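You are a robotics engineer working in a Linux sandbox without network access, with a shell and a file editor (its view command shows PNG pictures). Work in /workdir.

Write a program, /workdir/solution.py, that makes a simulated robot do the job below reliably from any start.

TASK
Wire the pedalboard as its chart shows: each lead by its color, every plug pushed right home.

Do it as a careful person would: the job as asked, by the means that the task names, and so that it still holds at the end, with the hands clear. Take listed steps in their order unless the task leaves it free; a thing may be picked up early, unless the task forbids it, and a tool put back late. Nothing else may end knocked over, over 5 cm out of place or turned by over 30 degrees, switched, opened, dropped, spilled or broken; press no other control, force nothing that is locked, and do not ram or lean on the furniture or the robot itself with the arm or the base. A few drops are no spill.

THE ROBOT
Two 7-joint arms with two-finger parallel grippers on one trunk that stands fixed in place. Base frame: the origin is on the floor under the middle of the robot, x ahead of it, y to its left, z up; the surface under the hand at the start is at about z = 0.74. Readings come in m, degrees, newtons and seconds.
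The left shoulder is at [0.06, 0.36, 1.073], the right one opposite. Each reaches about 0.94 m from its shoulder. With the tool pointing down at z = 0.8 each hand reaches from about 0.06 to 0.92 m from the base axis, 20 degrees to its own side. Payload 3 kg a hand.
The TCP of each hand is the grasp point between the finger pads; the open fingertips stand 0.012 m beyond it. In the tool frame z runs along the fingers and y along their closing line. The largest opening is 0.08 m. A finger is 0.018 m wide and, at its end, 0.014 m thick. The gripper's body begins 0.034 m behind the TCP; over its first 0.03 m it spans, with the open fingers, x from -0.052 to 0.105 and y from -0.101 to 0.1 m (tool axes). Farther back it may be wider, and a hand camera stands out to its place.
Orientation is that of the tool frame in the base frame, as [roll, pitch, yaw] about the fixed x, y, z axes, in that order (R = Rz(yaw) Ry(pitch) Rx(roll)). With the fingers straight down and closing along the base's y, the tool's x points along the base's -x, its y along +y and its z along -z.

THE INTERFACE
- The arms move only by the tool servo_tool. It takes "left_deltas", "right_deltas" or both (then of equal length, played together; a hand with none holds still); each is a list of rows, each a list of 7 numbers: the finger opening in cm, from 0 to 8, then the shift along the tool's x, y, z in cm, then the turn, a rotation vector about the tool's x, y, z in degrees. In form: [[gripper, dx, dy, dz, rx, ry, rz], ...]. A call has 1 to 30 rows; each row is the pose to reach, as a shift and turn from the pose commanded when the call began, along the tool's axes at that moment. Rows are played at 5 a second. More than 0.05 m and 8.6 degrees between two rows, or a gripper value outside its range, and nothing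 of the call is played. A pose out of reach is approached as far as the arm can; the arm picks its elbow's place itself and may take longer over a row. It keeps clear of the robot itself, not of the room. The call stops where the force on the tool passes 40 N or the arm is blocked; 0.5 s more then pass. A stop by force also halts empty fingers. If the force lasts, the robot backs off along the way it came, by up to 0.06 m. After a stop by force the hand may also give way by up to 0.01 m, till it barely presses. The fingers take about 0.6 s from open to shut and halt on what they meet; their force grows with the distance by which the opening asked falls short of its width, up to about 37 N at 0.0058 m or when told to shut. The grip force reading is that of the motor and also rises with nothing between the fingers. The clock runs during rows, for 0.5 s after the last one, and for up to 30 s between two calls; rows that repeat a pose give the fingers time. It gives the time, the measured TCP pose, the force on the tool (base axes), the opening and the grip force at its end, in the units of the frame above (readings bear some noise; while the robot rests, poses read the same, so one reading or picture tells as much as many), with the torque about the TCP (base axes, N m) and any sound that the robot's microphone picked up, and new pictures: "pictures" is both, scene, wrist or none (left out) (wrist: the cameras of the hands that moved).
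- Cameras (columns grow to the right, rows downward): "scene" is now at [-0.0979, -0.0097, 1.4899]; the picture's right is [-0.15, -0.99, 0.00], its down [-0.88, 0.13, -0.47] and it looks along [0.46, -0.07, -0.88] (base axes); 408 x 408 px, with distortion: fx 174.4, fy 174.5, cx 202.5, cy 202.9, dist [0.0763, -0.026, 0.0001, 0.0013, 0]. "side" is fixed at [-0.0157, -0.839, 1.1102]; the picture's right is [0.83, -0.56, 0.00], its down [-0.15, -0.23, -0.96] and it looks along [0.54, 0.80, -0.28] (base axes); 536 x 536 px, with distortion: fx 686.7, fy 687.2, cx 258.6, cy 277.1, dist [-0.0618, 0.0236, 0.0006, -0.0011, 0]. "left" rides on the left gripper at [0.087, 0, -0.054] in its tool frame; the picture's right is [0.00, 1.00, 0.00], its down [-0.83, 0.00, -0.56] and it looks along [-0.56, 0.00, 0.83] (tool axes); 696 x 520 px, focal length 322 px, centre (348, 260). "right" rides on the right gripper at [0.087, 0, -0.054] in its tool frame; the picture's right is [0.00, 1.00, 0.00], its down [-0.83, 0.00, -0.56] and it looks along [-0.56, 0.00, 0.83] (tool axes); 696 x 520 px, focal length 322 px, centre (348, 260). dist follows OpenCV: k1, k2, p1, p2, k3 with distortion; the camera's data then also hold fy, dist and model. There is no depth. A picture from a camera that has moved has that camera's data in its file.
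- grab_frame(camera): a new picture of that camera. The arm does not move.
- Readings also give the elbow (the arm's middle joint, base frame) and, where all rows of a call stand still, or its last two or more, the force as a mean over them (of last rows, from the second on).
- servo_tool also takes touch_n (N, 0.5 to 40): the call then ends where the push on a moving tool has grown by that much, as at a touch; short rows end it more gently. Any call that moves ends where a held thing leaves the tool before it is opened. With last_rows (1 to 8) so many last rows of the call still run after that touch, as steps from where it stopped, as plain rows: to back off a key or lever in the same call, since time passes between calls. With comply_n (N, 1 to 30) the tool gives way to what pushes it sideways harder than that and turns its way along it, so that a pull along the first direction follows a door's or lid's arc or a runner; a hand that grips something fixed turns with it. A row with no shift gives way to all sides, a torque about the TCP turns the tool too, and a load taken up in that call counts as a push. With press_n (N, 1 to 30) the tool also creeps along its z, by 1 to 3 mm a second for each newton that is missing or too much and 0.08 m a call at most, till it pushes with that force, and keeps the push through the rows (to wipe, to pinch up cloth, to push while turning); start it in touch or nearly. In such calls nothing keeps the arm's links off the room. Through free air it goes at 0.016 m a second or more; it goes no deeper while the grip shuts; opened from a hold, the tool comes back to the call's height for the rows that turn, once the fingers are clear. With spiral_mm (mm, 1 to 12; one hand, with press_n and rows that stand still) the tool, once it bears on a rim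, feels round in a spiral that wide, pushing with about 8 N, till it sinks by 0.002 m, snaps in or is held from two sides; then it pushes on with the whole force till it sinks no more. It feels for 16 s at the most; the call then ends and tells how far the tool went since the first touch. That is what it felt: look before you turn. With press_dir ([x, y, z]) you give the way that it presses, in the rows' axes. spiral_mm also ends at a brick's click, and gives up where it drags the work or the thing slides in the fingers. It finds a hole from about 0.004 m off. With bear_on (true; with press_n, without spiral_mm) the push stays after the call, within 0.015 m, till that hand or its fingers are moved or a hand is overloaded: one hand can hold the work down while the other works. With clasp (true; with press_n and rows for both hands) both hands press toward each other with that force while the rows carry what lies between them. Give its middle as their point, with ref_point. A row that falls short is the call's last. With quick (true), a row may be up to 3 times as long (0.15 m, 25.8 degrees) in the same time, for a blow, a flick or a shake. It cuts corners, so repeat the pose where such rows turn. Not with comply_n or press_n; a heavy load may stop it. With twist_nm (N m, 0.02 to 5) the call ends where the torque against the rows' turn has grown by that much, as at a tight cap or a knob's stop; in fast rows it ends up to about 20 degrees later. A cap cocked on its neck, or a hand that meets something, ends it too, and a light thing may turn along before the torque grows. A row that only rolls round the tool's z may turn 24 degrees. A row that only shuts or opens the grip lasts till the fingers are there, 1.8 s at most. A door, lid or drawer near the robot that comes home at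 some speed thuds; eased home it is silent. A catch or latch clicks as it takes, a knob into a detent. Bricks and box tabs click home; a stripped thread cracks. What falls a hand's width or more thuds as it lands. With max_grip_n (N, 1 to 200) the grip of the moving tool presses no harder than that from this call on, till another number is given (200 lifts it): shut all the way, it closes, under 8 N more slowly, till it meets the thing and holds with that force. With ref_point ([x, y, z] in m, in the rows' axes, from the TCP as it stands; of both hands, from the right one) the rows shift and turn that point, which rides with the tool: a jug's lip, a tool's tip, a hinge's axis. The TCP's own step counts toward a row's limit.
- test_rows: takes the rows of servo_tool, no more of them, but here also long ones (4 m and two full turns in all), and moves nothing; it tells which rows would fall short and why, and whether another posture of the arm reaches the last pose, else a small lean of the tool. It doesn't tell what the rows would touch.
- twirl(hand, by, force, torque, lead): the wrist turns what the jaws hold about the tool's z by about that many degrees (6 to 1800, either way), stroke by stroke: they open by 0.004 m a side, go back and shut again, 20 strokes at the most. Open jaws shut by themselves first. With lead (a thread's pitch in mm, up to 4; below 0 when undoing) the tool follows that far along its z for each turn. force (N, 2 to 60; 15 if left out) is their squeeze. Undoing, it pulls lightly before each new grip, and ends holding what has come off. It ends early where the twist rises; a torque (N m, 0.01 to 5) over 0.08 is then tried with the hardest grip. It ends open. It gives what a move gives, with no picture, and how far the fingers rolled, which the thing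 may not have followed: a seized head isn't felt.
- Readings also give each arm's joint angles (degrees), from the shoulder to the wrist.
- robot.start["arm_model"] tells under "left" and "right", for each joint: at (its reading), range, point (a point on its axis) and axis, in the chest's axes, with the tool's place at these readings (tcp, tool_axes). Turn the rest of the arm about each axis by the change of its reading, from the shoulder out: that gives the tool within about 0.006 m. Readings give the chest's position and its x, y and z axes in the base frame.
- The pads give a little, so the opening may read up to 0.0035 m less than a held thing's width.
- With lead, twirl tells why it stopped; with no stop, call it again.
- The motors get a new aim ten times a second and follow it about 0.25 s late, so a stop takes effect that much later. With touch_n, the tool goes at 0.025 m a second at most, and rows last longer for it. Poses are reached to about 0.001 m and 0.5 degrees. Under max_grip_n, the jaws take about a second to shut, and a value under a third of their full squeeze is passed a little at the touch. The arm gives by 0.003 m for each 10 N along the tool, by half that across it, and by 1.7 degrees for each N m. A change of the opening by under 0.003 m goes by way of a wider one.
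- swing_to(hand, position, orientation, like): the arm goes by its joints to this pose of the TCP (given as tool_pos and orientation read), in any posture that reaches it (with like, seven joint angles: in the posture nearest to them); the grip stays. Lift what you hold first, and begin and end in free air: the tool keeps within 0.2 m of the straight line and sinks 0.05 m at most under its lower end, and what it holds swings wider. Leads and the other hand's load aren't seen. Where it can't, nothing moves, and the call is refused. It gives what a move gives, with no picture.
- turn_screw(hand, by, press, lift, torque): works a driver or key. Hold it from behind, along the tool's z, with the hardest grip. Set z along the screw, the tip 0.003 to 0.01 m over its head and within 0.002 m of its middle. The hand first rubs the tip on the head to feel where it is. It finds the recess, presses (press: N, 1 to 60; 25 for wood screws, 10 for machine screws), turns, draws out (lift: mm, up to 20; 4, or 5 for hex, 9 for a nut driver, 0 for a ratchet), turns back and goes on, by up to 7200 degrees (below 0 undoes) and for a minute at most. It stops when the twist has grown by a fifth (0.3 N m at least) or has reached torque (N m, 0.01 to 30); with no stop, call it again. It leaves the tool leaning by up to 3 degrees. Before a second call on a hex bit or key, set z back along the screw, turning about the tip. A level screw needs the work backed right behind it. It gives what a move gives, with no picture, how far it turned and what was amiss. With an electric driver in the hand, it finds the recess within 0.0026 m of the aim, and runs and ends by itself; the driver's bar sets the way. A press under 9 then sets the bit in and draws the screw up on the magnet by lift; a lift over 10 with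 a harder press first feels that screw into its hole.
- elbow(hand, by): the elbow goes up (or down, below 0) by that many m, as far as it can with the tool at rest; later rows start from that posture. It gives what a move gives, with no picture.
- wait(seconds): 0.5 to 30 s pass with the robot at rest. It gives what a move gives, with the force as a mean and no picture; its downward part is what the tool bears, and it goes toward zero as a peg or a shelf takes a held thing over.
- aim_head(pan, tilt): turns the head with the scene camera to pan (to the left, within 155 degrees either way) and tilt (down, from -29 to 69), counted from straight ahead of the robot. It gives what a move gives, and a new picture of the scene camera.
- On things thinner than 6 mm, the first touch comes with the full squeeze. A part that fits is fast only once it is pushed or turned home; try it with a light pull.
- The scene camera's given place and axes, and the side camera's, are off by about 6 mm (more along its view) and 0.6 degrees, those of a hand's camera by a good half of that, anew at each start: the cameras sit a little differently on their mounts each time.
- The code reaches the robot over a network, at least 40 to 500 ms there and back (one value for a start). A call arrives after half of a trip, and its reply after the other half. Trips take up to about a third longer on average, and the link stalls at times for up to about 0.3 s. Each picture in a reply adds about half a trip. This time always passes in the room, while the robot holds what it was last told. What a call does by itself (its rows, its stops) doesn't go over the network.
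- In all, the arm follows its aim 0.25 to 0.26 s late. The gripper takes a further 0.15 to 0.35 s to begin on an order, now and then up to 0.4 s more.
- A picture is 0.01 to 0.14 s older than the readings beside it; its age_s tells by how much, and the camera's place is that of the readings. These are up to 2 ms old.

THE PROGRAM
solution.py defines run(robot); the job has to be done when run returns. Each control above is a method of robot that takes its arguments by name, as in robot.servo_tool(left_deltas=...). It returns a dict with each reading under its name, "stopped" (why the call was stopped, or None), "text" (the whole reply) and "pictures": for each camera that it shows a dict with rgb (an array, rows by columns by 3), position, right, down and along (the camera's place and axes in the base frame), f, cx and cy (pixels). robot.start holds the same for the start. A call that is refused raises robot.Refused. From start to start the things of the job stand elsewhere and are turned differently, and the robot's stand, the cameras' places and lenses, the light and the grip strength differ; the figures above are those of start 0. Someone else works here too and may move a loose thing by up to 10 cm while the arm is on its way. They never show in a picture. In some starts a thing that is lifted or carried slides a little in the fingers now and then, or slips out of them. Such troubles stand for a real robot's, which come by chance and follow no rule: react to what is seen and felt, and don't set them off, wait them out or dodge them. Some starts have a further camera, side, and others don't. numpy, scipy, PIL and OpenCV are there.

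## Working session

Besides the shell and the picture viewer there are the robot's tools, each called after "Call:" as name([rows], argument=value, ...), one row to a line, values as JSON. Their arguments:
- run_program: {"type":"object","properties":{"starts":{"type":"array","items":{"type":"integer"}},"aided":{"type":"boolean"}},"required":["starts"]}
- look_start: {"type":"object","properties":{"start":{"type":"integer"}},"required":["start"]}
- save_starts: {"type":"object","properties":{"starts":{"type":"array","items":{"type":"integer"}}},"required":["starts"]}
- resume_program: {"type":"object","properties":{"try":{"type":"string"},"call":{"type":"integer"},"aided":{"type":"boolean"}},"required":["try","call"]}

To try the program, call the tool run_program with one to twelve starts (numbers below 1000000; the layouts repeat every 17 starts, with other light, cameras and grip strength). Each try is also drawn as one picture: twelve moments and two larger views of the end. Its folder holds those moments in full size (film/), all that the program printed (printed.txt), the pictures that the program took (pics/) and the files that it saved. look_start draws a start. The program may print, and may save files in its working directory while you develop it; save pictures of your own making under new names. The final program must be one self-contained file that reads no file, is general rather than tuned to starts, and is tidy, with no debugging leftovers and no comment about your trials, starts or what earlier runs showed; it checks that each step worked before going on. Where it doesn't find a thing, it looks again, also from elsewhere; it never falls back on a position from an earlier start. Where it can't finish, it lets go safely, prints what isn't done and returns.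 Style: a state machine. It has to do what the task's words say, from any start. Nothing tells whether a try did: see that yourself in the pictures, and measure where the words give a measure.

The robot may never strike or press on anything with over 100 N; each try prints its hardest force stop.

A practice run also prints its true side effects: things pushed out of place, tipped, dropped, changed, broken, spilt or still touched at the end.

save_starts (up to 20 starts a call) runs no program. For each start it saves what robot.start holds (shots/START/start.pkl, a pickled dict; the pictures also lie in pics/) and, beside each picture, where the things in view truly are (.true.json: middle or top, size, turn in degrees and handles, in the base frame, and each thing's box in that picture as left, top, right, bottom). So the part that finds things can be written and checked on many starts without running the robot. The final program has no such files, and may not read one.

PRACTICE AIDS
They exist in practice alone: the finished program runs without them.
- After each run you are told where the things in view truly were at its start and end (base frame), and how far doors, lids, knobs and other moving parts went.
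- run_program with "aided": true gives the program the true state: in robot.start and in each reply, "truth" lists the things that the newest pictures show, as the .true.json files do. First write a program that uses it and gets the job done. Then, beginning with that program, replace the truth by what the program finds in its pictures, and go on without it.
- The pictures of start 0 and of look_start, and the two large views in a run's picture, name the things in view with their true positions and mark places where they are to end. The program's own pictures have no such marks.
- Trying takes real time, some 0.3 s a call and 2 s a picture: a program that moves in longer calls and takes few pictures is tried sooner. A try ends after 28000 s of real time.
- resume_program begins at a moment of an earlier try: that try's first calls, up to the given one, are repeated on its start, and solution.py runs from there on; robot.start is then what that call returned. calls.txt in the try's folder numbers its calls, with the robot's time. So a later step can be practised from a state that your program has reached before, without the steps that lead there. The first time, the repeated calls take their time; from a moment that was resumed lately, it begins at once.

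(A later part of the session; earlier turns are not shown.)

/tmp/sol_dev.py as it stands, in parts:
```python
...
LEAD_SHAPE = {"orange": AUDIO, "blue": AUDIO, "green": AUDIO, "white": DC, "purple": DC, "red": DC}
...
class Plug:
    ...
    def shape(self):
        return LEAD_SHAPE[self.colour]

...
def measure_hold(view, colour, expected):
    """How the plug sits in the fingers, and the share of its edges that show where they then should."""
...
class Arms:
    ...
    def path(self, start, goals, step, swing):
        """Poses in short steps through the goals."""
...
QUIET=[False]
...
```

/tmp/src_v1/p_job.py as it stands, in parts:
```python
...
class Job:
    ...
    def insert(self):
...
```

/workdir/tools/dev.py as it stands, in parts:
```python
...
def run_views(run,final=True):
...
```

View /workdir/view/a.png

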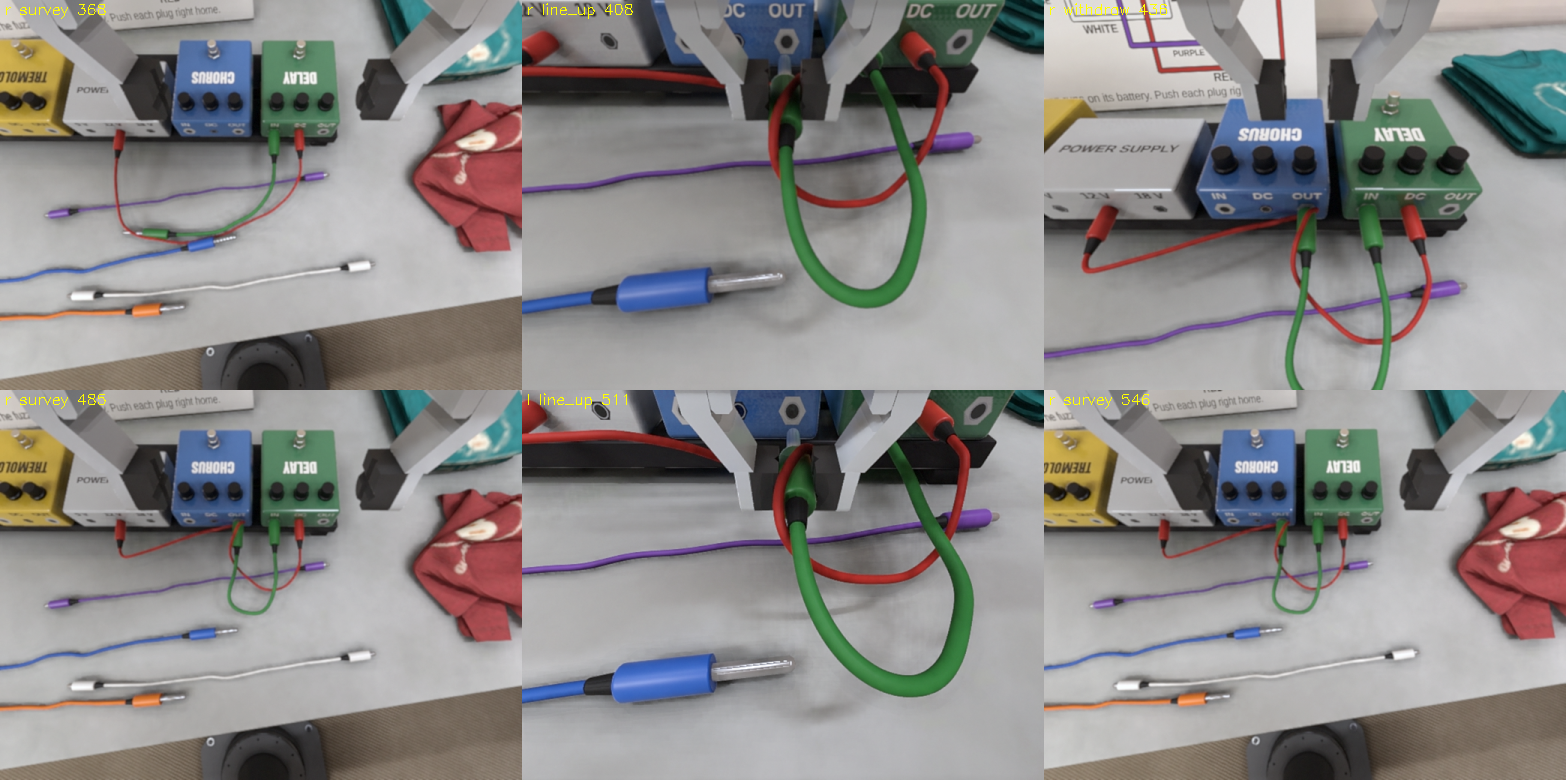

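```bash
cd /workdir && python3 tools/show.py 026_start82 376-400 3 0.75; grep -n "def over_pads" -A25 src/e_held.py
```

```text
[('r', 'measure_plug', 378), ('r', 'measure_plug', 381), ('r', 'lift', 398)]
82:def over_pads(view, but=None):
83-    """How much of either dark finger pad is hidden by cables, other than that of the colour `but`."""
84-    outline = np.r_[grid(np.linspace(-0.001, 0.009, 12), [-0.0075])[:, 0], grid([0.009], np.linspace(-0.007, 0.003, 12))[:, 0]]
85-    hidden = []
86-    for side in (-1, 1):
87-        points = [[(x, side * (view.opening / 2 + y), z) for x, z in outline] for y in np.linspace(0.003, 0.006, 4)]
88-        image = lookup(view.image, view.project(view.tcp + np.array(points) @ view.axes.T))
89-        shares = [colour_share(image, colour) for colour in LEAD_SHAPE if colour not in (but, "white")]
90-        hidden.append(float(np.maximum.reduce(shares).mean()))
91-    return max(hidden)
92-
93-
94-def pinched_colour(view):
95-    """The colour of the cable that comes out between the shut pads."""
96-    points = grid([0.0095], np.linspace(-0.005, 0.005, 21), np.linspace(0.007, 0.014, 8))[0]
97-    image = lookup(view.image, view.project(view.tcp + points @ view.axes.T))
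98-    shares = {colour: 0.17 if colour == "white" else colour_share(image, colour).mean() for colour in LEAD_SHAPE}
99-    dev("   pinched", {colour: round(float(share), 2) for colour, share in shares.items() if share > 0.01})  #DEV
100-    return max(shares, key=shares.get)
101-
102-
103-def length_on_pads(shape, hold):
104-    """How much of the held plug's body lies between the pads."""
105-    centre, axis = hold_frame(hold)
106-    x, _, z = (centre + np.outer(np.arange(-shape.body / 2, shape.body / 2, 0.0005), axis)).T
107-    return 0.0005 * np.sum((np.abs(x) < 0.009) & (z < 0.0126))
```

View /workdir/view/a.png

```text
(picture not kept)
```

```bash
cd /workdir && cat src/e_held.py src/f_table.py src/n_grasps.py
```

```text
# ---------------------------------------------------------------- the plug in the fingers

GAMMA = 2.2
HOLD_SPREAD = np.array([0.002, 0.0005, 0.0015, 3.0])
WIDER = np.array([0.0, 0.0008, 0.0])


def hold_frame(holds):
    """The centre and axis, in the tool frame, of plugs held as (ahead, aside, deep, pitch)."""
    ahead, aside, deep, pitch = np.moveaxis(np.asarray(holds), -1, 0)
    pitch = np.radians(pitch)
    return np.stack([-ahead, aside, deep], -1), np.stack([-np.cos(pitch), 0 * pitch, -np.sin(pitch)], -1)


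def hold_pixels(view, holds, marks):
    """Pixels of marks on held plugs: (along the axis, radius, angle from the side that faces the camera)."""
    centre, axis = hold_frame(holds)
    across = unit(np.cross(axis, centre - view.camera.place))
    facing = np.cross(axis, across)
    along, radius, angle = np.array(marks).T[..., None]
    spokes = np.cos(np.radians(angle)) * facing[..., None, :] + np.sin(np.radians(angle)) * across[..., None, :]
    return view.project(view.tcp + (centre[..., None, :] + along * axis[..., None, :] + radius * spokes) @ view.axes.T)


def plug_edges(shape):
    """Marks on a held plug's edges, and for each whether the lead's colour lies inside or outside it."""
    half = shape.body / 2
    edges = [(-half, shape.cone_radius, angle, -1) for angle in np.linspace(-85, 85, 11)]
    edges += [(-half - shape.cone, shape.cable_radius, angle, 1) for angle in np.linspace(-70, 70, 7)]
    for side in (-1, 1):
        edges += [(half - shape.rounding, shape.radius, side * angle, 1) for angle in (32, 42, 52, 62, 72)]
        edges += [(1.2 * shape.rounding - half, shape.radius, side * angle, 1) for angle in (85, 95, 105, 115)]
        edges += [(-half - share * shape.cone, (1 - share) * shape.cone_radius + share * (shape.cable_radius + 0.00075), side * 92, 0)
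                  for share in (0.45, 0.6, 0.75, 0.9)]
    return np.array(edges)[:, :3], np.array(edges)[:, 3]


def rough_hold(view, colour, expected):
    """The hold, on a coarse grid, whose edges part the lead's colour from the rest best."""
    marks, inside = plug_edges(LEAD_SHAPE[colour])
    share = cv2.GaussianBlur(near_share(view.image, colour), (0, 0), 1.2)
    holds = grid(np.arange(-0.016, 0.0201, 0.001), [0.0], np.arange(-0.008, 0.0171, 0.001),
                 expected[3] + np.arange(-30.0, 31.0, 3.0)).reshape(-1, 4)
    inner, outer = (lookup(share, hold_pixels(view, holds, marks[inside != 0] + side * WIDER)) for side in (-1, 1))
    scores = ((inner - outer) * inside[inside != 0]).mean(1)
    return holds[(scores - 0.006 * np.linalg.norm((holds - expected) / HOLD_SPREAD, axis=1)).argmax()]


def measure_hold(view, colour, expected):
    """How the plug sits in the fingers, and the share of its edges that show where they then should."""
    marks, _ = plug_edges(LEAD_SHAPE[colour])
    light = view.image ** GAMMA
    hold = rough_hold(view, colour, expected)
    for reach in (3.0, 2.0, 1.5, 1.5):
        pixels = hold_pixels(view, hold, marks)
        normals = unit(hold_pixels(view, hold, marks + WIDER) - pixels)
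        offsets = np.arange(-reach, reach + 0.01, 0.1)
        outer, inner = (lookup(light, pixels[:, None] + (offsets + gap)[:, None] * normals[:, None]) for gap in (0.8, -0.8))
        peak = np.linalg.norm(outer - inner, axis=-1).argmax(1)
        step = np.linalg.norm(outer ** (1 / GAMMA) - inner ** (1 / GAMMA), axis=-1)[np.arange(len(peak)), peak]
        weights = ramp(step, 0.03, 0.15) * (peak > 0) * (peak < len(offsets) - 1)
        edges = pixels + offsets[peak, None] * normals

        def misses(x):
            off = ((hold_pixels(view, expected + x * HOLD_SPREAD, marks) - edges) * normals).sum(1)
            return np.r_[weights * off / 0.3, x]

        fit = least_squares(misses, (hold - expected) / HOLD_SPREAD, loss="soft_l1")
        hold = expected + fit.x * HOLD_SPREAD
    return hold, float((np.abs(fit.fun[:-4]) < 2.5 * weights).mean())


def near_share(image, colour):
    """Like colour_share, but also for white where it stands against the dark pads."""
    if colour == "white":
        return ramp(image.min(-1), 0.2, 0.45) * ramp(np.ptp(image, axis=-1), 0.3, 0.2)
    return colour_share(image, colour)


def over_pads(view, but=None):
    """How much of either dark finger pad is hidden by cables, other than that of the colour `but`."""
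    outline = np.r_[grid(np.linspace(-0.001, 0.009, 12), [-0.0075])[:, 0], grid([0.009], np.linspace(-0.007, 0.003, 12))[:, 0]]
    hidden = []
    for side in (-1, 1):
        points = [[(x, side * (view.opening / 2 + y), z) for x, z in outline] for y in np.linspace(0.003, 0.006, 4)]
        image = lookup(view.image, view.project(view.tcp + np.array(points) @ view.axes.T))
        shares = [colour_share(image, colour) for colour in LEAD_SHAPE if colour not in (but, "white")]
        hidden.append(float(np.maximum.reduce(shares).mean()))
    return max(hidden)


def pinched_colour(view):
    """The colour of the cable that comes out between the shut pads."""
    points = grid([0.0095], np.linspace(-0.005, 0.005, 21), np.linspace(0.007, 0.014, 8))[0]
    image = lookup(view.image, view.project(view.tcp + points @ view.axes.T))
    shares = {colour: 0.17 if colour == "white" else colour_share(image, colour).mean() for colour in LEAD_SHAPE}
    dev("   pinched", {colour: round(float(share), 2) for colour, share in shares.items() if share > 0.01})  #DEV
    return max(shares, key=shares.get)


def length_on_pads(shape, hold):
    """How much of the held plug's body lies between the pads."""
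    centre, axis = hold_frame(hold)
    x, _, z = (centre + np.outer(np.arange(-shape.body / 2, shape.body / 2, 0.0005), axis)).T
    return 0.0005 * np.sum((np.abs(x) < 0.009) & (z < 0.0126))


# ---------------------------------------------------------------- what lies on the table

CELL = 0.001
MAP_X, MAP_Y = np.arange(-0.38, 0.0, CELL), np.arange(-0.48, 0.48, CELL)
TRACE_STEP = 0.005
RAISED_REACH = {1: 0.115, 2: 0.165}


class Table:
    """The loose plugs before the board, and maps of the cables, drawn in the board's frame."""

    def __init__(self, pictures):
        self.pictures = pictures
        self.board, self.plugged = pictures[0].board, pictures[0].plugged
        self.points = self.board.to_base(grid(MAP_X, MAP_Y, [0.003 - JACK_HEIGHT])[:, :, 0]).astype(np.float32)
        self.pixels = [shades.view.project(self.points).astype(np.float32) for shades in pictures]
        self.nearest = np.argmin([np.linalg.norm((self.points - shades.view.eye)[..., :2], axis=-1) - lookup(shades.view.free, pixels)
                                  for shades, pixels in zip(pictures, self.pixels)], 0).astype(np.uint8)
        self.lying = {colour: self.mosaic([shades.cable(colour) for shades in pictures]) for colour in LEAD_SHAPE}
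        self.raised = self.raised_cables()
        self.plugs = {}

    def mosaic(self, images):
        return np.choose(self.nearest, [lookup(image.astype(np.float32), pixels) for image, pixels in zip(images, self.pixels)])

    def cells(self, points):
        return (self.board.to_board(points)[..., 1::-1] - [MAP_Y[0], MAP_X[0]]) / CELL

    def at(self, chart, points):
        """The values of a map at these points."""
        cells = self.cells(points)
        return lookup(chart, cells.reshape(-1, cells.shape[-2], 2)).reshape(cells.shape[:-1] + chart.shape[2:])

    def raised_cables(self):
        """For each lead that is plugged in, where all pictures allow its cable to stand above the table."""
        ends = collections.Counter(self.plugged.values())
        raised = {colour: np.zeros_like(self.lying[colour]) for colour in ends}
        absent = {colour: [(1 - cv2.dilate(shades.cable(colour), disc(3))) * shades.view.free
                           for shades in self.pictures] for colour in ends}
        rows = MAP_X > -RAISED_REACH[2]
        for height in np.arange(0.008, 0.045, 0.004) if ends else ():
            pixels = [shades.view.project(self.points[rows] + height * UP) for shades in self.pictures]
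            shown = np.max([lookup(shades.view.free, where) for shades, where in zip(self.pictures, pixels)], 0)
            for colour, count in ends.items():
                there = shown * (1 - np.max([lookup(image, where) for image, where in zip(absent[colour], pixels)], 0))
                raised[colour][rows] = np.maximum(raised[colour][rows], there * (MAP_X[rows, None] > -RAISED_REACH[count]))
        return raised

    def loops(self):
        """A map of the cables of the leads that are plugged in."""
        return np.max([0 * self.margin, *self.raised.values(), *(self.lying[colour] for colour in self.raised)], 0)

    def margin(self):
        """How far each spot lies within the grey table top; below 0 outside it."""
        bare = self.mosaic([(shades.chroma < 0.16) * (shades.image.mean(-1) > 0.45) * shades.view.free for shades in self.pictures])
        bare = cv2.morphologyEx((bare > 0.5).astype(np.uint8), cv2.MORPH_OPEN, disc(7))
        bare[np.ix_(MAP_X > -0.17, np.abs(MAP_Y) < 0.27)] = 1
        labels, _ = ndimage.label(cv2.morphologyEx(bare, cv2.MORPH_CLOSE, np.ones((41, 41))))
        top = ndimage.binary_fill_holes(labels == labels[-1, len(MAP_Y) // 2]).astype(np.uint8)
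        return CELL * (cv2.distanceTransform(top, cv2.DIST_L2, 3) - cv2.distanceTransform(1 - top, cv2.DIST_L2, 3))

    def find_plugs(self, colour, count):
        """Notes the clearest plugs of this colour on the table, `count` at the most."""
        found = merge_plugs([plug for shades in self.pictures for plug in shades.plugs(colour)]) if count else []
        on_table = [plug for plug in found if self.at(self.margin, plug.centre[None])[0] > (-0.025 if plug.score > 0.75 else 0.005)]
        self.plugs[colour] = on_table[:count]

    def trace(self, colour, start, yaw, length):
        """Follows a cable from `start`, in steps of TRACE_STEP, for as long as it shows."""
        ridge = cv2.GaussianBlur(self.lying[colour], (0, 0), 1.2)
        bends = np.arange(-40.0, 40.1, 4.0)
        points, unseen = [np.array([start[0], start[1], TABLE_Z + 0.003])], 0
        while len(points) * TRACE_STEP < length and unseen < 6:
            ways = direction(yaw + bends, 0 * bends).T
            ahead = points[-1] + np.array([0.8, 1.3, 1.8])[:, None] * TRACE_STEP * ways[:, None]
            scores = self.at(ridge, ahead).mean(1) - 0.002 * np.abs(bends)
            unseen = 0 if scores.max() > 0.25 else unseen + 1
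            yaw += 0.0 if unseen else bends[scores.argmax()]
            points.append(points[-1] + TRACE_STEP * direction(yaw))
        return np.array(points[:len(points) - unseen])

    def cable_of(self, plug):
        return self.trace(plug.colour, plug.root, plug.yaw + 180.0, CABLE_LENGTH[plug.colour])

    @remembered
    def course(self, colour):
        """Points along the middle of a loose lead, a fifth of a step apart."""
        lines = [np.vstack([plug.along(plug.shape.body / 2 - np.arange(0.0, 0.03, TRACE_STEP)), self.cable_of(plug)])
                 for plug in self.plugs[colour]]
        lines = [np.vstack([line, line[-1] + np.outer([1, 2, 3], line[-1] - line[-2])]) for line in lines]
        return np.vstack([np.zeros((0, 3))] + [line[:-1] + share * np.diff(line, axis=0) for line in lines for share in np.arange(5) / 5])

    def lies_on(self, upper, lower):
        """True if the two loose leads cross and it is the upper's colour that shows there."""
        near = cdist(self.course(upper)[:, :2], self.course(lower)[:, :2]) < 0.005
        if not near.any():
            return False
        hiding = self.at(self.lying[upper], self.course(lower)[near.any(0)]).sum()
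        hidden = self.at(self.lying[lower], self.course(upper)[near.any(1)]).sum()
        return hiding > 1.3 * hidden + 1.5

    def pinned(self, colour):
        """True if this loose lead crosses one that is plugged in."""
        return bool(np.sum(self.at(self.loops, self.course(colour)) > 0.5) > 1)

    def plug_at_end(self, colour, cable):
        """A stand-in, with no score, for a plug that doesn't show: it lies where its cable ends."""
        shape = LEAD_SHAPE[colour]
        yaw = bearing(cable[-1] - cable[-4]) if len(cable) > 3 else 0.0
        return Plug(colour, cable[-1] + (shape.cone + shape.body / 2) * direction(yaw), yaw)

    def cable_from(self, jack):
        """The cable that leaves the plug in this jack."""
        colour, shape = self.plugged[jack], JACKS[jack][2]
        root = self.board.to_base([-shape.body - shape.cone, JACK_Y[jack], 0.0])
        eye = min((shades.view.eye for shades in self.pictures), key=lambda eye: np.linalg.norm(eye - root))
        start = eye + (root - eye) * (eye[2] - TABLE_Z) / (eye[2] - root[2])
        return self.trace(colour, start, self.board.yaw + 180.0, 1.1 * CABLE_LENGTH[colour])

    def stroke(self, chart, start, end, radius, value):
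        cv2.line(chart, *(tuple(map(int, np.round(self.cells(point)))) for point in (start, end)), value, int(round(2 * radius / CELL)))

    def outlines(self, plugs):
        solid = np.zeros((len(MAP_X), len(MAP_Y)), np.float32)
        for plug in plugs:
            shape = plug.shape
            self.stroke(solid, *plug.along(np.array([-1, 1]) * (shape.body / 2 - 0.003)), shape.radius, 1.0)
            self.stroke(solid, plug.root, plug.along(shape.body / 2 + shape.pin - 0.002), shape.pin_radius, 1.0)
        return solid

    @remembered
    def brink(self, colour):
        """A map of where a plug of this colour might shove that of another lead over the table's edge."""
        solid = self.outlines(plug for other, plugs in self.plugs.items() if other != colour for plug in plugs)
        return cv2.GaussianBlur(cv2.dilate(solid * ramp(self.margin, 0.08, 0.04), disc(71)), (0, 0), 0.012 / CELL)

    def obstacles(self, plug):
        """A map of what may be in the way of this plug, in three layers: other plugs, lying cables, raised cables."""
        solid = self.outlines(other for other in itertools.chain(*self.plugs.values()) if not other.same_as(plug))
        white = self.lying["white"].copy()
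        self.stroke(white, plug.along(plug.shape.body / 2), plug.tip, plug.shape.pin_radius + 0.002, 0.0)
        lying, raised = (np.max([0 * solid, *(chart for colour, chart in charts.items() if colour != plug.colour)], 0)
                         for charts in ({**self.lying, "white": white}, self.raised))
        return np.dstack([solid, lying, raised])

    @remembered
    def crowding(self, plug, doubt):
        """A map of how hard it would be to pick this plug up if it came to lie within about `doubt` of each spot."""
        obstacles = cv2.dilate((cv2.blur(self.obstacles(plug), (3, 3)) > 0.5).astype(np.uint8), disc(41))
        cost = obstacles @ np.float32([5.0, 1.5, 5.0]) + 12.0 * ramp(self.margin, 0.03, 0.0)
        return cv2.GaussianBlur(cost.astype(np.float32), (0, 0), doubt / CELL)


# ---------------------------------------------------------------- choosing a grasp

FINGER_TIP = 0.012
FINGER_HALF_WIDTH = 0.009
FINGER_THICKNESS = 0.014
TIPS_ABOVE = 0.001
SKEWS = (0, -12, 12, -24, 24, -34, 34, -43, 43, -51, 51, -58, 58, -64, 64)
TILTS = (4.0, 14.0, 24.0)

# Half the depth, half the width and the place along the tool's z of the gripper's bevelled ends.
HAND_ENDS = ((0.015, 0.093, -0.034), (0.015, 0.096, -0.036), (0.016, 0.099, -0.039), (0.017, 0.101, -0.042), (0.02, 0.102, -0.047), (0.02, 0.102, -0.054))


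@functools.lru_cache
def hand_points(opening):
    """Points on the underside of the hand and its camera, in the tool frame."""
    inner, outer = opening / 2, opening / 2 + FINGER_THICKNESS
    parts = [grid([-0.009, 0.009], [-outer, -inner, inner, outer], [FINGER_TIP, -0.008]),
             grid([-0.009, 0.009], [-outer - 0.014, outer + 0.014], [-0.026]),
             grid([-0.015, 0.015], np.linspace(-0.088, 0.088, 19), [-0.034]),
             grid([-0.022, 0.022], np.linspace(-0.102, 0.102, 21), [-0.048, -0.065]),
             *(grid(np.linspace(-x, x, 7), [-y, y], [z]) for x, y, z in HAND_ENDS),
             grid([-0.052, -0.03], [-0.02, 0.0, 0.02], [-0.04, -0.06]),
             grid([0.092], [-0.016, 0.0, 0.016], [-0.046]),
             grid([0.114], [-0.016, 0.0, 0.016], [-0.062])]
    return np.vstack([part.reshape(-1, 3) for part in parts])


def clearance(board, plugged, pose, opening):
    """The least distance from the hand to the pedals, their knobs and the plugs in their jacks."""
    boxes = [(-0.006, 0.15, -0.285, 0.285, -0.016), (0.0, 0.13, -0.275, 0.275, PEDAL_TOP),
             (0.014, 0.13, 0.07, 0.275, KNOB_TOP), (0.014, 0.13, -0.275, -0.07, KNOB_TOP)]
    for index in plugged:
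        _, y, shape = JACKS[index]
        for length, radius in ((shape.body, shape.radius), (shape.body + shape.cone, shape.cone_radius)):
            boxes.append((-length, 0.0, y - radius, y + radius, radius))
    x0, x1, y0, y1, top = np.array(boxes).T
    x, y, z = board.to_board(pose.position + hand_points(round(opening, 3)) @ pose.axes.T).T[..., None]
    gaps = np.stack([np.maximum(x0 - x, x - x1), np.maximum(y0 - y, y - y1), z - top])
    return float((np.linalg.norm(np.maximum(gaps, 0.0), axis=0) + np.minimum(gaps.max(0), 0.0)).min())


@dataclass(frozen=True)
class Grasp:
    """Where the fingers go down: round a plug's "body", its "cable" or a "seated" plug, or shut, to "rake".

    They meet the lead at `point`, so far `behind` the plug's middle; `skew` is the angle by
    which the lead runs to their left there.
    """
    kind: str
    plug: Plug
    point: np.ndarray
    pose: Pose
    opening: float
    behind: float = 0.0
    skew: float = 0.0
    cost: float = 0.0

    def like(self, other):
        return (self.kind == other.kind and np.linalg.norm(self.point - other.point) < 0.01
                and abs(wrap(self.pose.yaw - other.pose.yaw)) < 15)

    def turned(self, angle):
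        return replace(self, plug=replace(self.plug, yaw=self.plug.yaw + angle), pose=replace(self.pose, yaw=self.pose.yaw + angle))


def grasp_pose(board, point, yaw, tilt, above=TIPS_ABOVE):
    """The pose that has this point well on the pads, with the fingertips at least so far above the table."""
    pose = Pose(point, yaw, tilt)
    fingers = pose.axes[:, 2]
    table_z = board.origin[2] - JACK_HEIGHT + 0.0007
    lowest = table_z + above + FINGER_TIP * abs(fingers[2]) + FINGER_HALF_WIDTH * abs(pose.axes[2, 0])
    return pose.at(point - max(0.004, (lowest - point[2]) / abs(fingers[2])) * fingers)


def straddle(shape, behind, skew):
    """The least opening that lets the fingers down beside a lead which lies skew between them."""
    half = shape.body / 2
    spots = np.arange(-behind - 0.06, half + shape.pin, 0.001)
    radii = np.select([spots > half, spots > -half, spots > -half - shape.cone],
                      [shape.pin_radius, shape.radius, shape.cone_radius], shape.cable_radius + 0.001)
    outline = np.column_stack([np.tile(spots + behind, 2), np.r_[radii, -radii]]) @ turn("z", skew)[:2, :2].T
    return 2 * np.abs(outline[np.abs(outline[:, 0]) < FINGER_HALF_WIDTH + 0.0015, 1]).max()


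class Grasps:
    """The ways to get hold of one plug, each with a cost for what may go wrong."""

    def __init__(self, plug, table):
        self.plug, self.table = plug, table
        self.obstacles = table.obstacles(plug)

    def in_the_way(self, point, yaw, opening):
        """How surely each layer of obstacles lies between the open fingers, and how surely beneath them."""
        sides = np.arange(0.00075, opening / 2 + FINGER_THICKNESS + 0.001, 0.0015)
        spots = grid(np.r_[-sides, sides], np.arange(-0.0105, 0.011, 0.0015), [0.0])[:, :, 0]
        areas = self.table.at(self.obstacles, point + spots[..., [1, 0, 2]] @ turn("z", yaw).T).sum(1)
        inner = np.abs(spots[:, 0, 0]) < opening / 2 - 0.0005
        return ramp(areas[inner].sum(0), 2.0, 9.0), ramp(areas[~inner].sum(0), 2.0, 9.0)

    def knock(self, point, skew):
        """What it costs that the plug swings round as the fingers shut and turn the lead straight at this point."""
        plug, table = self.plug, self.table
        spots = plug.along(np.arange(-plug.shape.body, plug.shape.body / 2 + plug.shape.pin + 0.004, 0.003)) - point
        swept = point + np.array([spots @ turn("z", -share * skew).T for share in np.linspace(0.1, 1.1, 12)])
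        return float(np.max(table.at(self.obstacles, swept)[..., 0] * (1.0 + 6.0 * ramp(table.at(table.margin, swept), 0.08, 0.04))))

    def fit(self, grasp, lean=0.0, above=TIPS_ABOVE):
        """The grasp at the least tilt that keeps the hand off the board; nothing if there is none."""
        board, plugged = self.table.board, self.table.plugged
        fits = []
        for tilt in TILTS:
            pose = grasp_pose(board, grasp.point, grasp.pose.yaw, np.clip(tilt + lean, -15.0, TILTS[-1]), above if tilt == TILTS[0] else TIPS_ABOVE)
            room = clearance(board, plugged, pose, grasp.opening)
            if room >= 0.003:
                extra = (0.03 if above == TIPS_ABOVE else 0.1) * (tilt - TILTS[0]) + 100 * max(0.0, 0.009 - room)
                fits.append(replace(grasp, pose=pose, cost=float(grasp.cost + extra)))
            if room > 0.009:
                break
        return sorted(fits, key=lambda fit: fit.cost)[:1]

    def of_body(self):
        plug, shape = self.plug, self.plug.shape
        if not plug.score:
            return []
        top = grid(np.linspace(-0.002, 0.002, 3), np.arange(-shape.body / 2 - 0.006, shape.body / 2, 0.001), [0.0])[:, :, 0]
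        covered = self.table.at(self.obstacles, plug.centre + top[..., [1, 0, 2]] @ turn("z", plug.yaw).T)[..., 1].sum()
        options = []
        for skew, shift, spare in itertools.product(SKEWS, (0.0, -0.004, 0.004), (0.007, 0.004, 0.0025)):
            behind = 0.002 + shift - 0.004 * (skew / 60) ** 2
            cost = abs(skew) / 25 + 60 * abs(shift) + 0.005 / spare - 0.7 + 5.0 * ramp(covered, 3.0, 7.0)
            opening = straddle(shape, behind, skew) + 2 * spare
            if opening > WIDEST or (options and cost > min(grasp.cost for grasp in options) + 3.5):
                continue
            point, yaw = plug.along(-behind), plug.yaw - skew
            between, beneath = self.in_the_way(point, yaw, opening)
            if max(between[0], beneath[0]) == 0:
                lying = max(between[1], beneath[1])
                cost += (1.5 if shape is AUDIO else 2.5) * lying + 6.0 * between[2] + 2.5 * beneath[2] + self.knock(point, skew)
                grasp = Grasp("body", plug, point, Pose(point, yaw), opening, behind, skew, cost)
                options += self.fit(grasp, plug.pitch * np.cos(np.radians(skew)), 0.0037 if lying > 0.5 else TIPS_ABOVE)
        return options

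    def on_cable(self, cable):
        """For spots of the cable that lie low: how far behind the plug's middle, the point, and the way to the plug."""
        plug, board = self.plug, self.table.board
        jacks = [board.jack(index) for index, colour in self.table.plugged.items() if colour == plug.colour]
        for index in range(3, min(len(cable) - 2, 29), 2):
            yaw = plug.yaw + wrap(bearing(cable[index - 2] - cable[index + 2]) - plug.yaw)
            if all(np.linalg.norm((cable[index] - jack)[:2]) > (0.17 if plug.shape is AUDIO else 0.14) for jack in jacks):
                yield plug.shape.body / 2 + plug.shape.cone + index * TRACE_STEP, cable[index], yaw

    def of_cable(self, cable):
        plug, options = self.plug, []
        for (behind, point, yaw), skew, spare in itertools.product(self.on_cable(cable), (0, -30, 30, -51, 51), (0.006, 0.0035)):
            opening = straddle(plug.shape, behind, skew) + 2 * spare
            between, beneath = self.in_the_way(point, yaw - skew, opening)
            if opening <= WIDEST and max(*between[:2], *beneath[:2]) < 0.3:
                cost = 3.5 + 12 * behind + abs(skew) / 25 + 0.004 / spare + 6.0 * between[2] + 2.5 * beneath[2] + self.knock(point, skew)
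                options += self.fit(Grasp("cable", plug, point, Pose(point, yaw - skew), opening, behind, skew, cost))
        return options

    def rakes(self, cable):
        board, options = self.table.board, []
        for behind, point, yaw in itertools.islice(self.on_cable(cable), 5):
            x, y, z = board.to_board(point)
            if x > -0.075 and abs(np.sin(np.radians(yaw - board.yaw))) > 0.7:
                start, ahead = board.to_base([min(x + 0.014, -0.016), y, z]), yaw + wrap(board.yaw - yaw)
                pose = grasp_pose(board, start, ahead, TILTS[-1])
                _, beneath = self.in_the_way(start, ahead, 0.0)
                if beneath[0] == 0 and clearance(board, self.table.plugged, pose, 0.0) > 0.003:
                    cost = 4.0 + 12 * behind + 2.0 * beneath[1] + 4.0 * beneath[2]
                    options.append(Grasp("rake", self.plug, point, pose, 0.0, behind, 0.0, cost))
        return options
```

```bash
cd /workdir && cat tools/dev.py; cat /tmp/reach.py; sed -n 1,226p src/a_head.py
```

```text
import sys,glob,pickle,json,time
import numpy as np
src=''.join(open(f).read() for f in sorted(glob.glob('/workdir/src/[a-y]_*.py')))
tail=open('/workdir/src/z_tail.py').read(); src+='\nnp.set_printoptions(precision=1, suppress=True, linewidth=200)\nQUIET=[False]\ndef dev(*a):\n    if not QUIET[0]: print(*a)\n'+tail[tail.index('def plug_text'):tail.index('_move_both = ')]
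open('/tmp/sol_dev.py','w').write(src); sys.path.insert(0,'/tmp')
from sol_dev import *
def old_views(path):
    L=pickle.load(open(path,'rb')); cams={}; V=[]
    for c in L:
        h=c['hand']
        if h not in cams: cams[h]=Camera(c,*c['tcp'])
        v=View(cams[h],c['rgb'],*c['tcp'],c['width']); v.hand=h; V.append(v)
    return cams,V
def save(name,im):
    if im.dtype!=np.uint8: im=np.clip(im*160,0,255).astype(np.uint8)
    cv2.imwrite('/workdir/view/'+name+'.png',im[:,:,::-1] if im.ndim==3 else im)
def tile(ims,cols):
    H=max(i.shape[0] for i in ims);W=max(i.shape[1] for i in ims)
    ims=[np.pad(i,((0,H-i.shape[0]),(0,W-i.shape[1]),(0,0))) for i in ims]
    while len(ims)%cols: ims.append(ims[0]*0)
    return np.vstack([np.hstack(ims[i:i+cols]) for i in range(0,len(ims),cols)])
def run_views(run,final=True):
    run=sorted(glob.glob(f'/workdir/runs/{run}*'),key=len)[0]
    L=pickle.load(open(run+'/views.pkl','rb')); files={}
    for f in glob.glob(run+'/pics/*.png'):
        if f.endswith(('left.png','right.png')):
            im=np.ascontiguousarray(cv2.imread(f)[:,:,::-1]); files[int(im.sum())]=(f,im)
    cams={};V=[]
    for c in L:
        h=c['hand']
        if h not in cams:
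            k=Camera.__new__(Camera); k.f=322.4; k.centre=np.array([347.5,259.5]); k.given_place,k.given_axes=c['given']; k.white=c['white']; k.correct(c['error']); cams[h]=k
        if final: cams[h].white=c['white']; cams[h].correct(c['error'])
    for c in L:
        f,im=files[c['sum']]
        v=View(cams[c['hand']],im,c['tcp'],c['axes'],c['opening']); v.hand=c['hand']; v.tag=c['tag']; v.file=f; v.time=c['time']; v.extra=c.get('extra',{}); V.append(v)
    return cams,V
def draw_plug(im,v,p,col=(0,255,255),k=1):
    a,b=v.project(np.array([p.root,p.tip]))*k
    cv2.line(im,tuple(map(int,a)),tuple(map(int,b)),col,1); cv2.circle(im,tuple(map(int,b)),3,col,1)
def held_pose(v,held):
    a,d,p=held; c=v.tcp+v.axes@[-a,0,d]; ax=v.axes@np.array([-np.cos(np.radians(p)),0,-np.sin(np.radians(p))]); return c,ax
def zoom(v,shape,c,ax,k=5,half=(34,60),gain=None,col=(0,255,255)):
    u=v.project(c+ax*0.002); x0,y0=int(u[0])-half[0],int(u[1])-half[1]-8
    im=np.pad(v.rgb,((200,200),(200,200),(0,0)))[y0+200:y0+2*half[1]+200,x0+200:x0+2*half[0]+200].astype(np.float32)/v.camera.white
    im=np.clip(255*(im/1.2)**.7,0,255).astype(np.uint8)
    im=cv2.resize(im,None,fx=k,fy=k,interpolation=cv2.INTER_CUBIC)
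    n=unit(np.cross(ax,UP)); m=np.cross(ax,n); t=np.linspace(0,2*np.pi,24)[:,None]; h=shape.body/2
    for s,r in ((h,shape.radius),(-h,shape.radius),(-h,shape.cone_radius),(-h-shape.cone,shape.cable_radius),(h+shape.pin,shape.pin_radius)):
        for p in (v.project(c+s*ax+r*(np.cos(t)*n+np.sin(t)*m))-[x0,y0]+.5)*k: cv2.circle(im,(int(p[0]),int(p[1])),1,col,-1)
    return np.ascontiguousarray(im[::-1,::-1])
import sys,pickle,glob; sys.path.insert(0,'/workdir/tools')
from dev import *
for run in sorted(glob.glob('/workdir/runs/024_*')):
    L=pickle.load(open(run+'/views.pkl','rb')); m=pickle.load(open(run+'/model.pkl','rb'))
    b=Board(*L[-1]['extra']['board']); ch={h:Chain(m[h],np.array([0,0,1.0731]),np.eye(3)) for h in HANDS}
    def el(h,j,t=4):
        q=ch[h].posture(at_jack(b,j,0,t)); return -1 if q is None else round(q[3])
    print(run[-2:],b.origin[:2]*1000,'L',[el('left',j) for j in (8,9,10,11,12)],'R',[el('right',j) for j in (1,2,3,4,5)])
"""Wire a pedalboard as its chart shows.

A state machine calibrates the hand cameras on the jacks, reads the chart, and then, plug by
plug, looks at the table, picks a plug up, measures how it sits in the fingers and pushes it
home. Lengths are in metres and angles in degrees.
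"""
import collections
import functools
import itertools
from dataclasses import dataclass, replace

import cv2
import numpy as np
from scipy import ndimage
from scipy.optimize import least_squares
from scipy.spatial.distance import cdist
from scipy.spatial.transform import Rotation

HANDS = ("left", "right")
UP = np.array([0.0, 0.0, 1.0])
TABLE_Z = 0.74


# ---------------------------------------------------------------- the things of the job

@dataclass(frozen=True)
class PlugShape:
    """A plug along its axis: a black cone at the cable, a coloured body, a metal pin.

    `play` is how far it may seem to stand out of its jack when it is home.
    """
    body: float
    radius: float
    pin: float
    pin_radius: float
    cable_radius: float
    rounding: float
    play: float
    cone: float = 0.0109
    cone_radius: float = 0.00403


AUDIO = PlugShape(0.034, 0.0067, 0.029, 0.0032, 0.00223, 0.00135, 0.0015)
DC = PlugShape(0.027, 0.00547, 0.009, 0.00275, 0.00162, 0.0007, 0.0022)
LEAD_SHAPE = {"orange": AUDIO, "blue": AUDIO, "green": AUDIO, "white": DC, "purple": DC, "red": DC}
CABLE_LENGTH = {"orange": 0.18, "blue": 0.31, "green": 0.18, "white": 0.30, "purple": 0.30, "red": 0.37}
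HUE = {"red": 0.0, "orange": 24.0, "yellow": 47.0, "green": 125.0, "blue": 218.0, "purple": 272.0}

# The board's frame has its origin at the middle jack, x into the pedals and y to the left.
JACKS = (("fuzz in", 0.256, AUDIO), ("fuzz out", 0.194, AUDIO),
         ("tremolo in", 0.149, AUDIO), ("tremolo DC", 0.118, DC), ("tremolo out", 0.087, AUDIO),
         ("9 V", 0.038, DC), ("12 V", 0.0, DC), ("18 V", -0.038, DC),
         ("chorus in", -0.087, AUDIO), ("chorus DC", -0.118, DC), ("chorus out", -0.149, AUDIO),
         ("delay in", -0.194, AUDIO), ("delay DC", -0.225, DC), ("delay out", -0.256, AUDIO))
JACK_Y = np.array([jack[1] for jack in JACKS])
JACK_HEIGHT = 0.046
SINKS_IN = 0.0018
PEDALS = (("red", 0.225), ("yellow", 0.118), ("blue", -0.118), ("green", -0.225))
PEDAL_TOP = 0.020
KNOB_TOP = 0.036


# ---------------------------------------------------------------- geometry

def turn(axis, angle):
    cos, sin = np.cos(np.radians(angle)), np.sin(np.radians(angle))
    return np.array({"x": [[1, 0, 0], [0, cos, -sin], [0, sin, cos]],
                     "y": [[cos, 0, sin], [0, 1, 0], [-sin, 0, cos]],
                     "z": [[cos, -sin, 0], [sin, cos, 0], [0, 0, 1]]}[axis])


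def tool_axes(yaw, tilt=0.0, roll=0.0):
    """Fingers down, the camera looking towards `yaw`; tilt swings the fingers forward."""
    return turn("z", yaw) @ turn("x", roll) @ turn("y", -tilt) @ np.diag([-1.0, 1.0, -1.0])


def direction(yaw, pitch=0.0):
    yaw, pitch = np.radians(yaw), np.radians(pitch)
    return np.array([np.cos(yaw) * np.cos(pitch), np.sin(yaw) * np.cos(pitch), np.sin(pitch)])


def level(yaws):
    return np.stack([np.cos(np.radians(yaws)), np.sin(np.radians(yaws))], -1)


def bearing(vectors):
    return np.degrees(np.arctan2(vectors[..., 1], vectors[..., 0]))


def wrap(angle):
    return (angle + 180.0) % 360.0 - 180.0


def unit(vector):
    return vector / np.linalg.norm(vector, axis=-1, keepdims=True)


def remembered(method):
    """Keeps a method's results for as long as its object lives."""
    @functools.wraps(method)
    def recall(self, *arguments):
        results, key = self.__dict__.setdefault("results", {}), (method.__name__, *arguments)
        if key not in results:
            results[key] = method(self, *arguments)
        return results[key]
    return recall


def grid(*ranges):
    """All combinations of the given values, in the last axis."""
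    return np.stack(np.meshgrid(*ranges, indexing="ij"), -1)


class Board:
    def __init__(self, x, y, z, yaw):
        self.origin = np.array([x, y, z], float)
        self.yaw = float(yaw)
        self.axes = turn("z", yaw)

    def to_base(self, points):
        return self.origin + np.asarray(points, float) @ self.axes.T

    def to_board(self, points):
        return (np.asarray(points, float) - self.origin) @ self.axes

    def jack(self, index):
        return self.origin + np.multiply.outer(JACK_Y[index], self.axes[:, 1])


# ---------------------------------------------------------------- cameras

class Camera:
    """A hand's camera: where it sits in the tool frame, and its colour cast."""

    def __init__(self, picture, tcp, axes):
        self.f = picture["f"]
        self.centre = np.array([picture["cx"], picture["cy"]]) - 0.5
        self.given_place = axes.T @ (np.array(picture["position"]) - tcp)
        given = np.column_stack([picture[key] for key in ("right", "down", "along")])
        self.given_axes = Rotation.from_matrix(axes.T @ given).as_matrix()
        self.white = np.full(3, 160.0, np.float32)
        self.correct(np.zeros(6))

    def correct(self, error):
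        self.error = np.array(error)
        self.place = self.given_place + error[:3]
        self.axes = Rotation.from_rotvec(error[3:]).as_matrix() @ self.given_axes


class View:
    """A picture of a hand's camera, with the tool's pose when it was taken."""

    def __init__(self, camera, rgb, tcp, axes, opening):
        self.camera, self.rgb, self.tcp, self.axes, self.opening = camera, rgb, tcp, axes, opening
        self.free = self.finger_mask()

    @property
    def eye(self):
        return self.tcp + self.axes @ self.camera.place

    @property
    def image(self):
        """Colours relative to that of the table."""
        return self.rgb.astype(np.float32) / self.camera.white

    def project(self, points):
        local = (np.asarray(points) - self.eye) @ (self.axes @ self.camera.axes)
        return self.camera.centre + self.camera.f * local[..., :2] / np.maximum(local[..., 2:], 1e-3)

    def ray(self, pixels):
        flat = (np.asarray(pixels, float) - self.camera.centre) / self.camera.f
        local = np.concatenate([flat, np.ones_like(flat[..., :1])], -1)
        return local @ (self.axes @ self.camera.axes).T

    def finger_mask(self):
        """1 where the picture shows the room, 0 where the hand's own fingers may be."""
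        mask = np.ones(self.rgb.shape[:2], np.uint8)
        margin = 0.0005 if self.camera.error.any() else 0.004
        for side in (-1, 1):
            def slab(inner, outer, z):
                ys = side * (self.opening / 2 + np.array([inner - margin, outer + margin]))
                return grid([-0.0095, 0.0095], ys, [z]).reshape(-1, 3)
            pad = [slab(0.0, 0.015, 0.012 + margin), slab(0.0, 0.015, -0.009 - margin)]
            shank = [slab(0.008, 0.016, -0.008), slab(0.008, 0.030, -0.026), slab(0.006, 0.030, -0.04)]
            for part in (pad, shank):
                pixels = self.project(self.tcp + np.vstack(part) @ self.axes.T)
                cv2.fillConvexPoly(mask, cv2.convexHull(np.round(pixels).astype(np.int32)), 0)
        return mask

    def sample(self, points, image=None):
        """Colours at a 2-D array of points, and which of these the picture shows."""
        pixels = self.project(points).astype(np.float32)
        return lookup(self.image if image is None else image, pixels), lookup(self.free, pixels) > 0


def lookup(image, pixels):
    return cv2.remap(image, np.ascontiguousarray(pixels, np.float32), None, cv2.INTER_LINEAR)


def disc(size):
    return cv2.getStructuringElement(cv2.MORPH_ELLIPSE, (size, size))


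def ramp(value, low, high):
    return np.clip((value - low) / (high - low), 0.0, 1.0)


def colour_share(image, colour, glare=0.0):
    """How surely each pixel has this saturated colour, from 0 to 1, allowing for so much glare."""
    hue, saturation, value = np.moveaxis(cv2.cvtColor(image, cv2.COLOR_RGB2HSV), -1, 0)
    width = 11.0 if colour in ("red", "orange", "yellow") else 26.0
    pale = (0.42 if colour == "orange" else 0.25) - glare
    off = np.abs(wrap(hue - HUE[colour]))
    return ramp(off, 1.3 * width, 0.8 * width) * ramp(saturation, pale, pale + 0.25) * ramp(value, 0.06, 0.14)


def set_white(view):
    """Takes the camera's white from the grey that fills most of a picture of the table."""
    pixels = view.rgb[view.free > 0][::7].astype(np.float32)
    pixels = pixels[pixels.min(1) > 0.8 * np.median(pixels.min(1))]
    cast = np.log(pixels[:, [0, 2]] / pixels[:, 1:2])
    counts, red, blue = np.histogram2d(*cast.T, bins=60, range=[[-0.3, 0.3], [-0.45, 0.3]])
    i, j = np.unravel_index(ndimage.gaussian_filter(counts, 1.5).argmax(), counts.shape)
    near = np.hypot(cast[:, 0] - red[i], cast[:, 1] - blue[j]) < 0.05
    view.camera.white = np.median(pixels[near], 0).astype(np.float32)
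```

```bash
cd /workdir && cat > /tmp/drape.py <<'EOF'
import sys,pickle,glob,os; sys.path.insert(0,'/workdir/tools')
from dev import *
QUIET[0]=True
out=[]
for run in sorted(glob.glob('/workdir/runs/0[12]*_start*')):
    name=os.path.basename(run)
    if int(name[:3])<13 or not os.path.exists(run+'/views.pkl'): continue
    try: cams,V=run_views(name)
    except Exception as e: print(name,'skip',repr(e)); continue
    for v in V:
        ex=v.extra
        if v.tag not in('lift','line_up') or not ex.get('hold') : continue
        col=ex['colour']; shape=LEAD_SHAPE[col]
        if abs(v.opening-(2*shape.radius-0.0011))>0.0015: continue
        h=np.array(ex['hold']); 
        if len(h)!=4: continue
        hold,ag=measure_hold(v,col,h)
        c=v.camera
        out.append(dict(run=name,t=v.time,tag=v.tag,col=col,hold=hold,ag=ag,crop=v.rgb[300:520,250:450].copy(),white=c.white.copy(),tcp=v.tcp,axes=v.axes,opening=v.opening,given=(c.given_place,c.given_axes),error=c.error.copy()))
    print(name,len(out),flush=True)
pickle.dump(out,open('/tmp/held.pkl','wb'))
EOF
time python3 /tmp/drape.py | tail -30
```

```text
Still running in the background as job /tmp/bash_jobs.1000/2290898bbe1b (pid 9251).
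```

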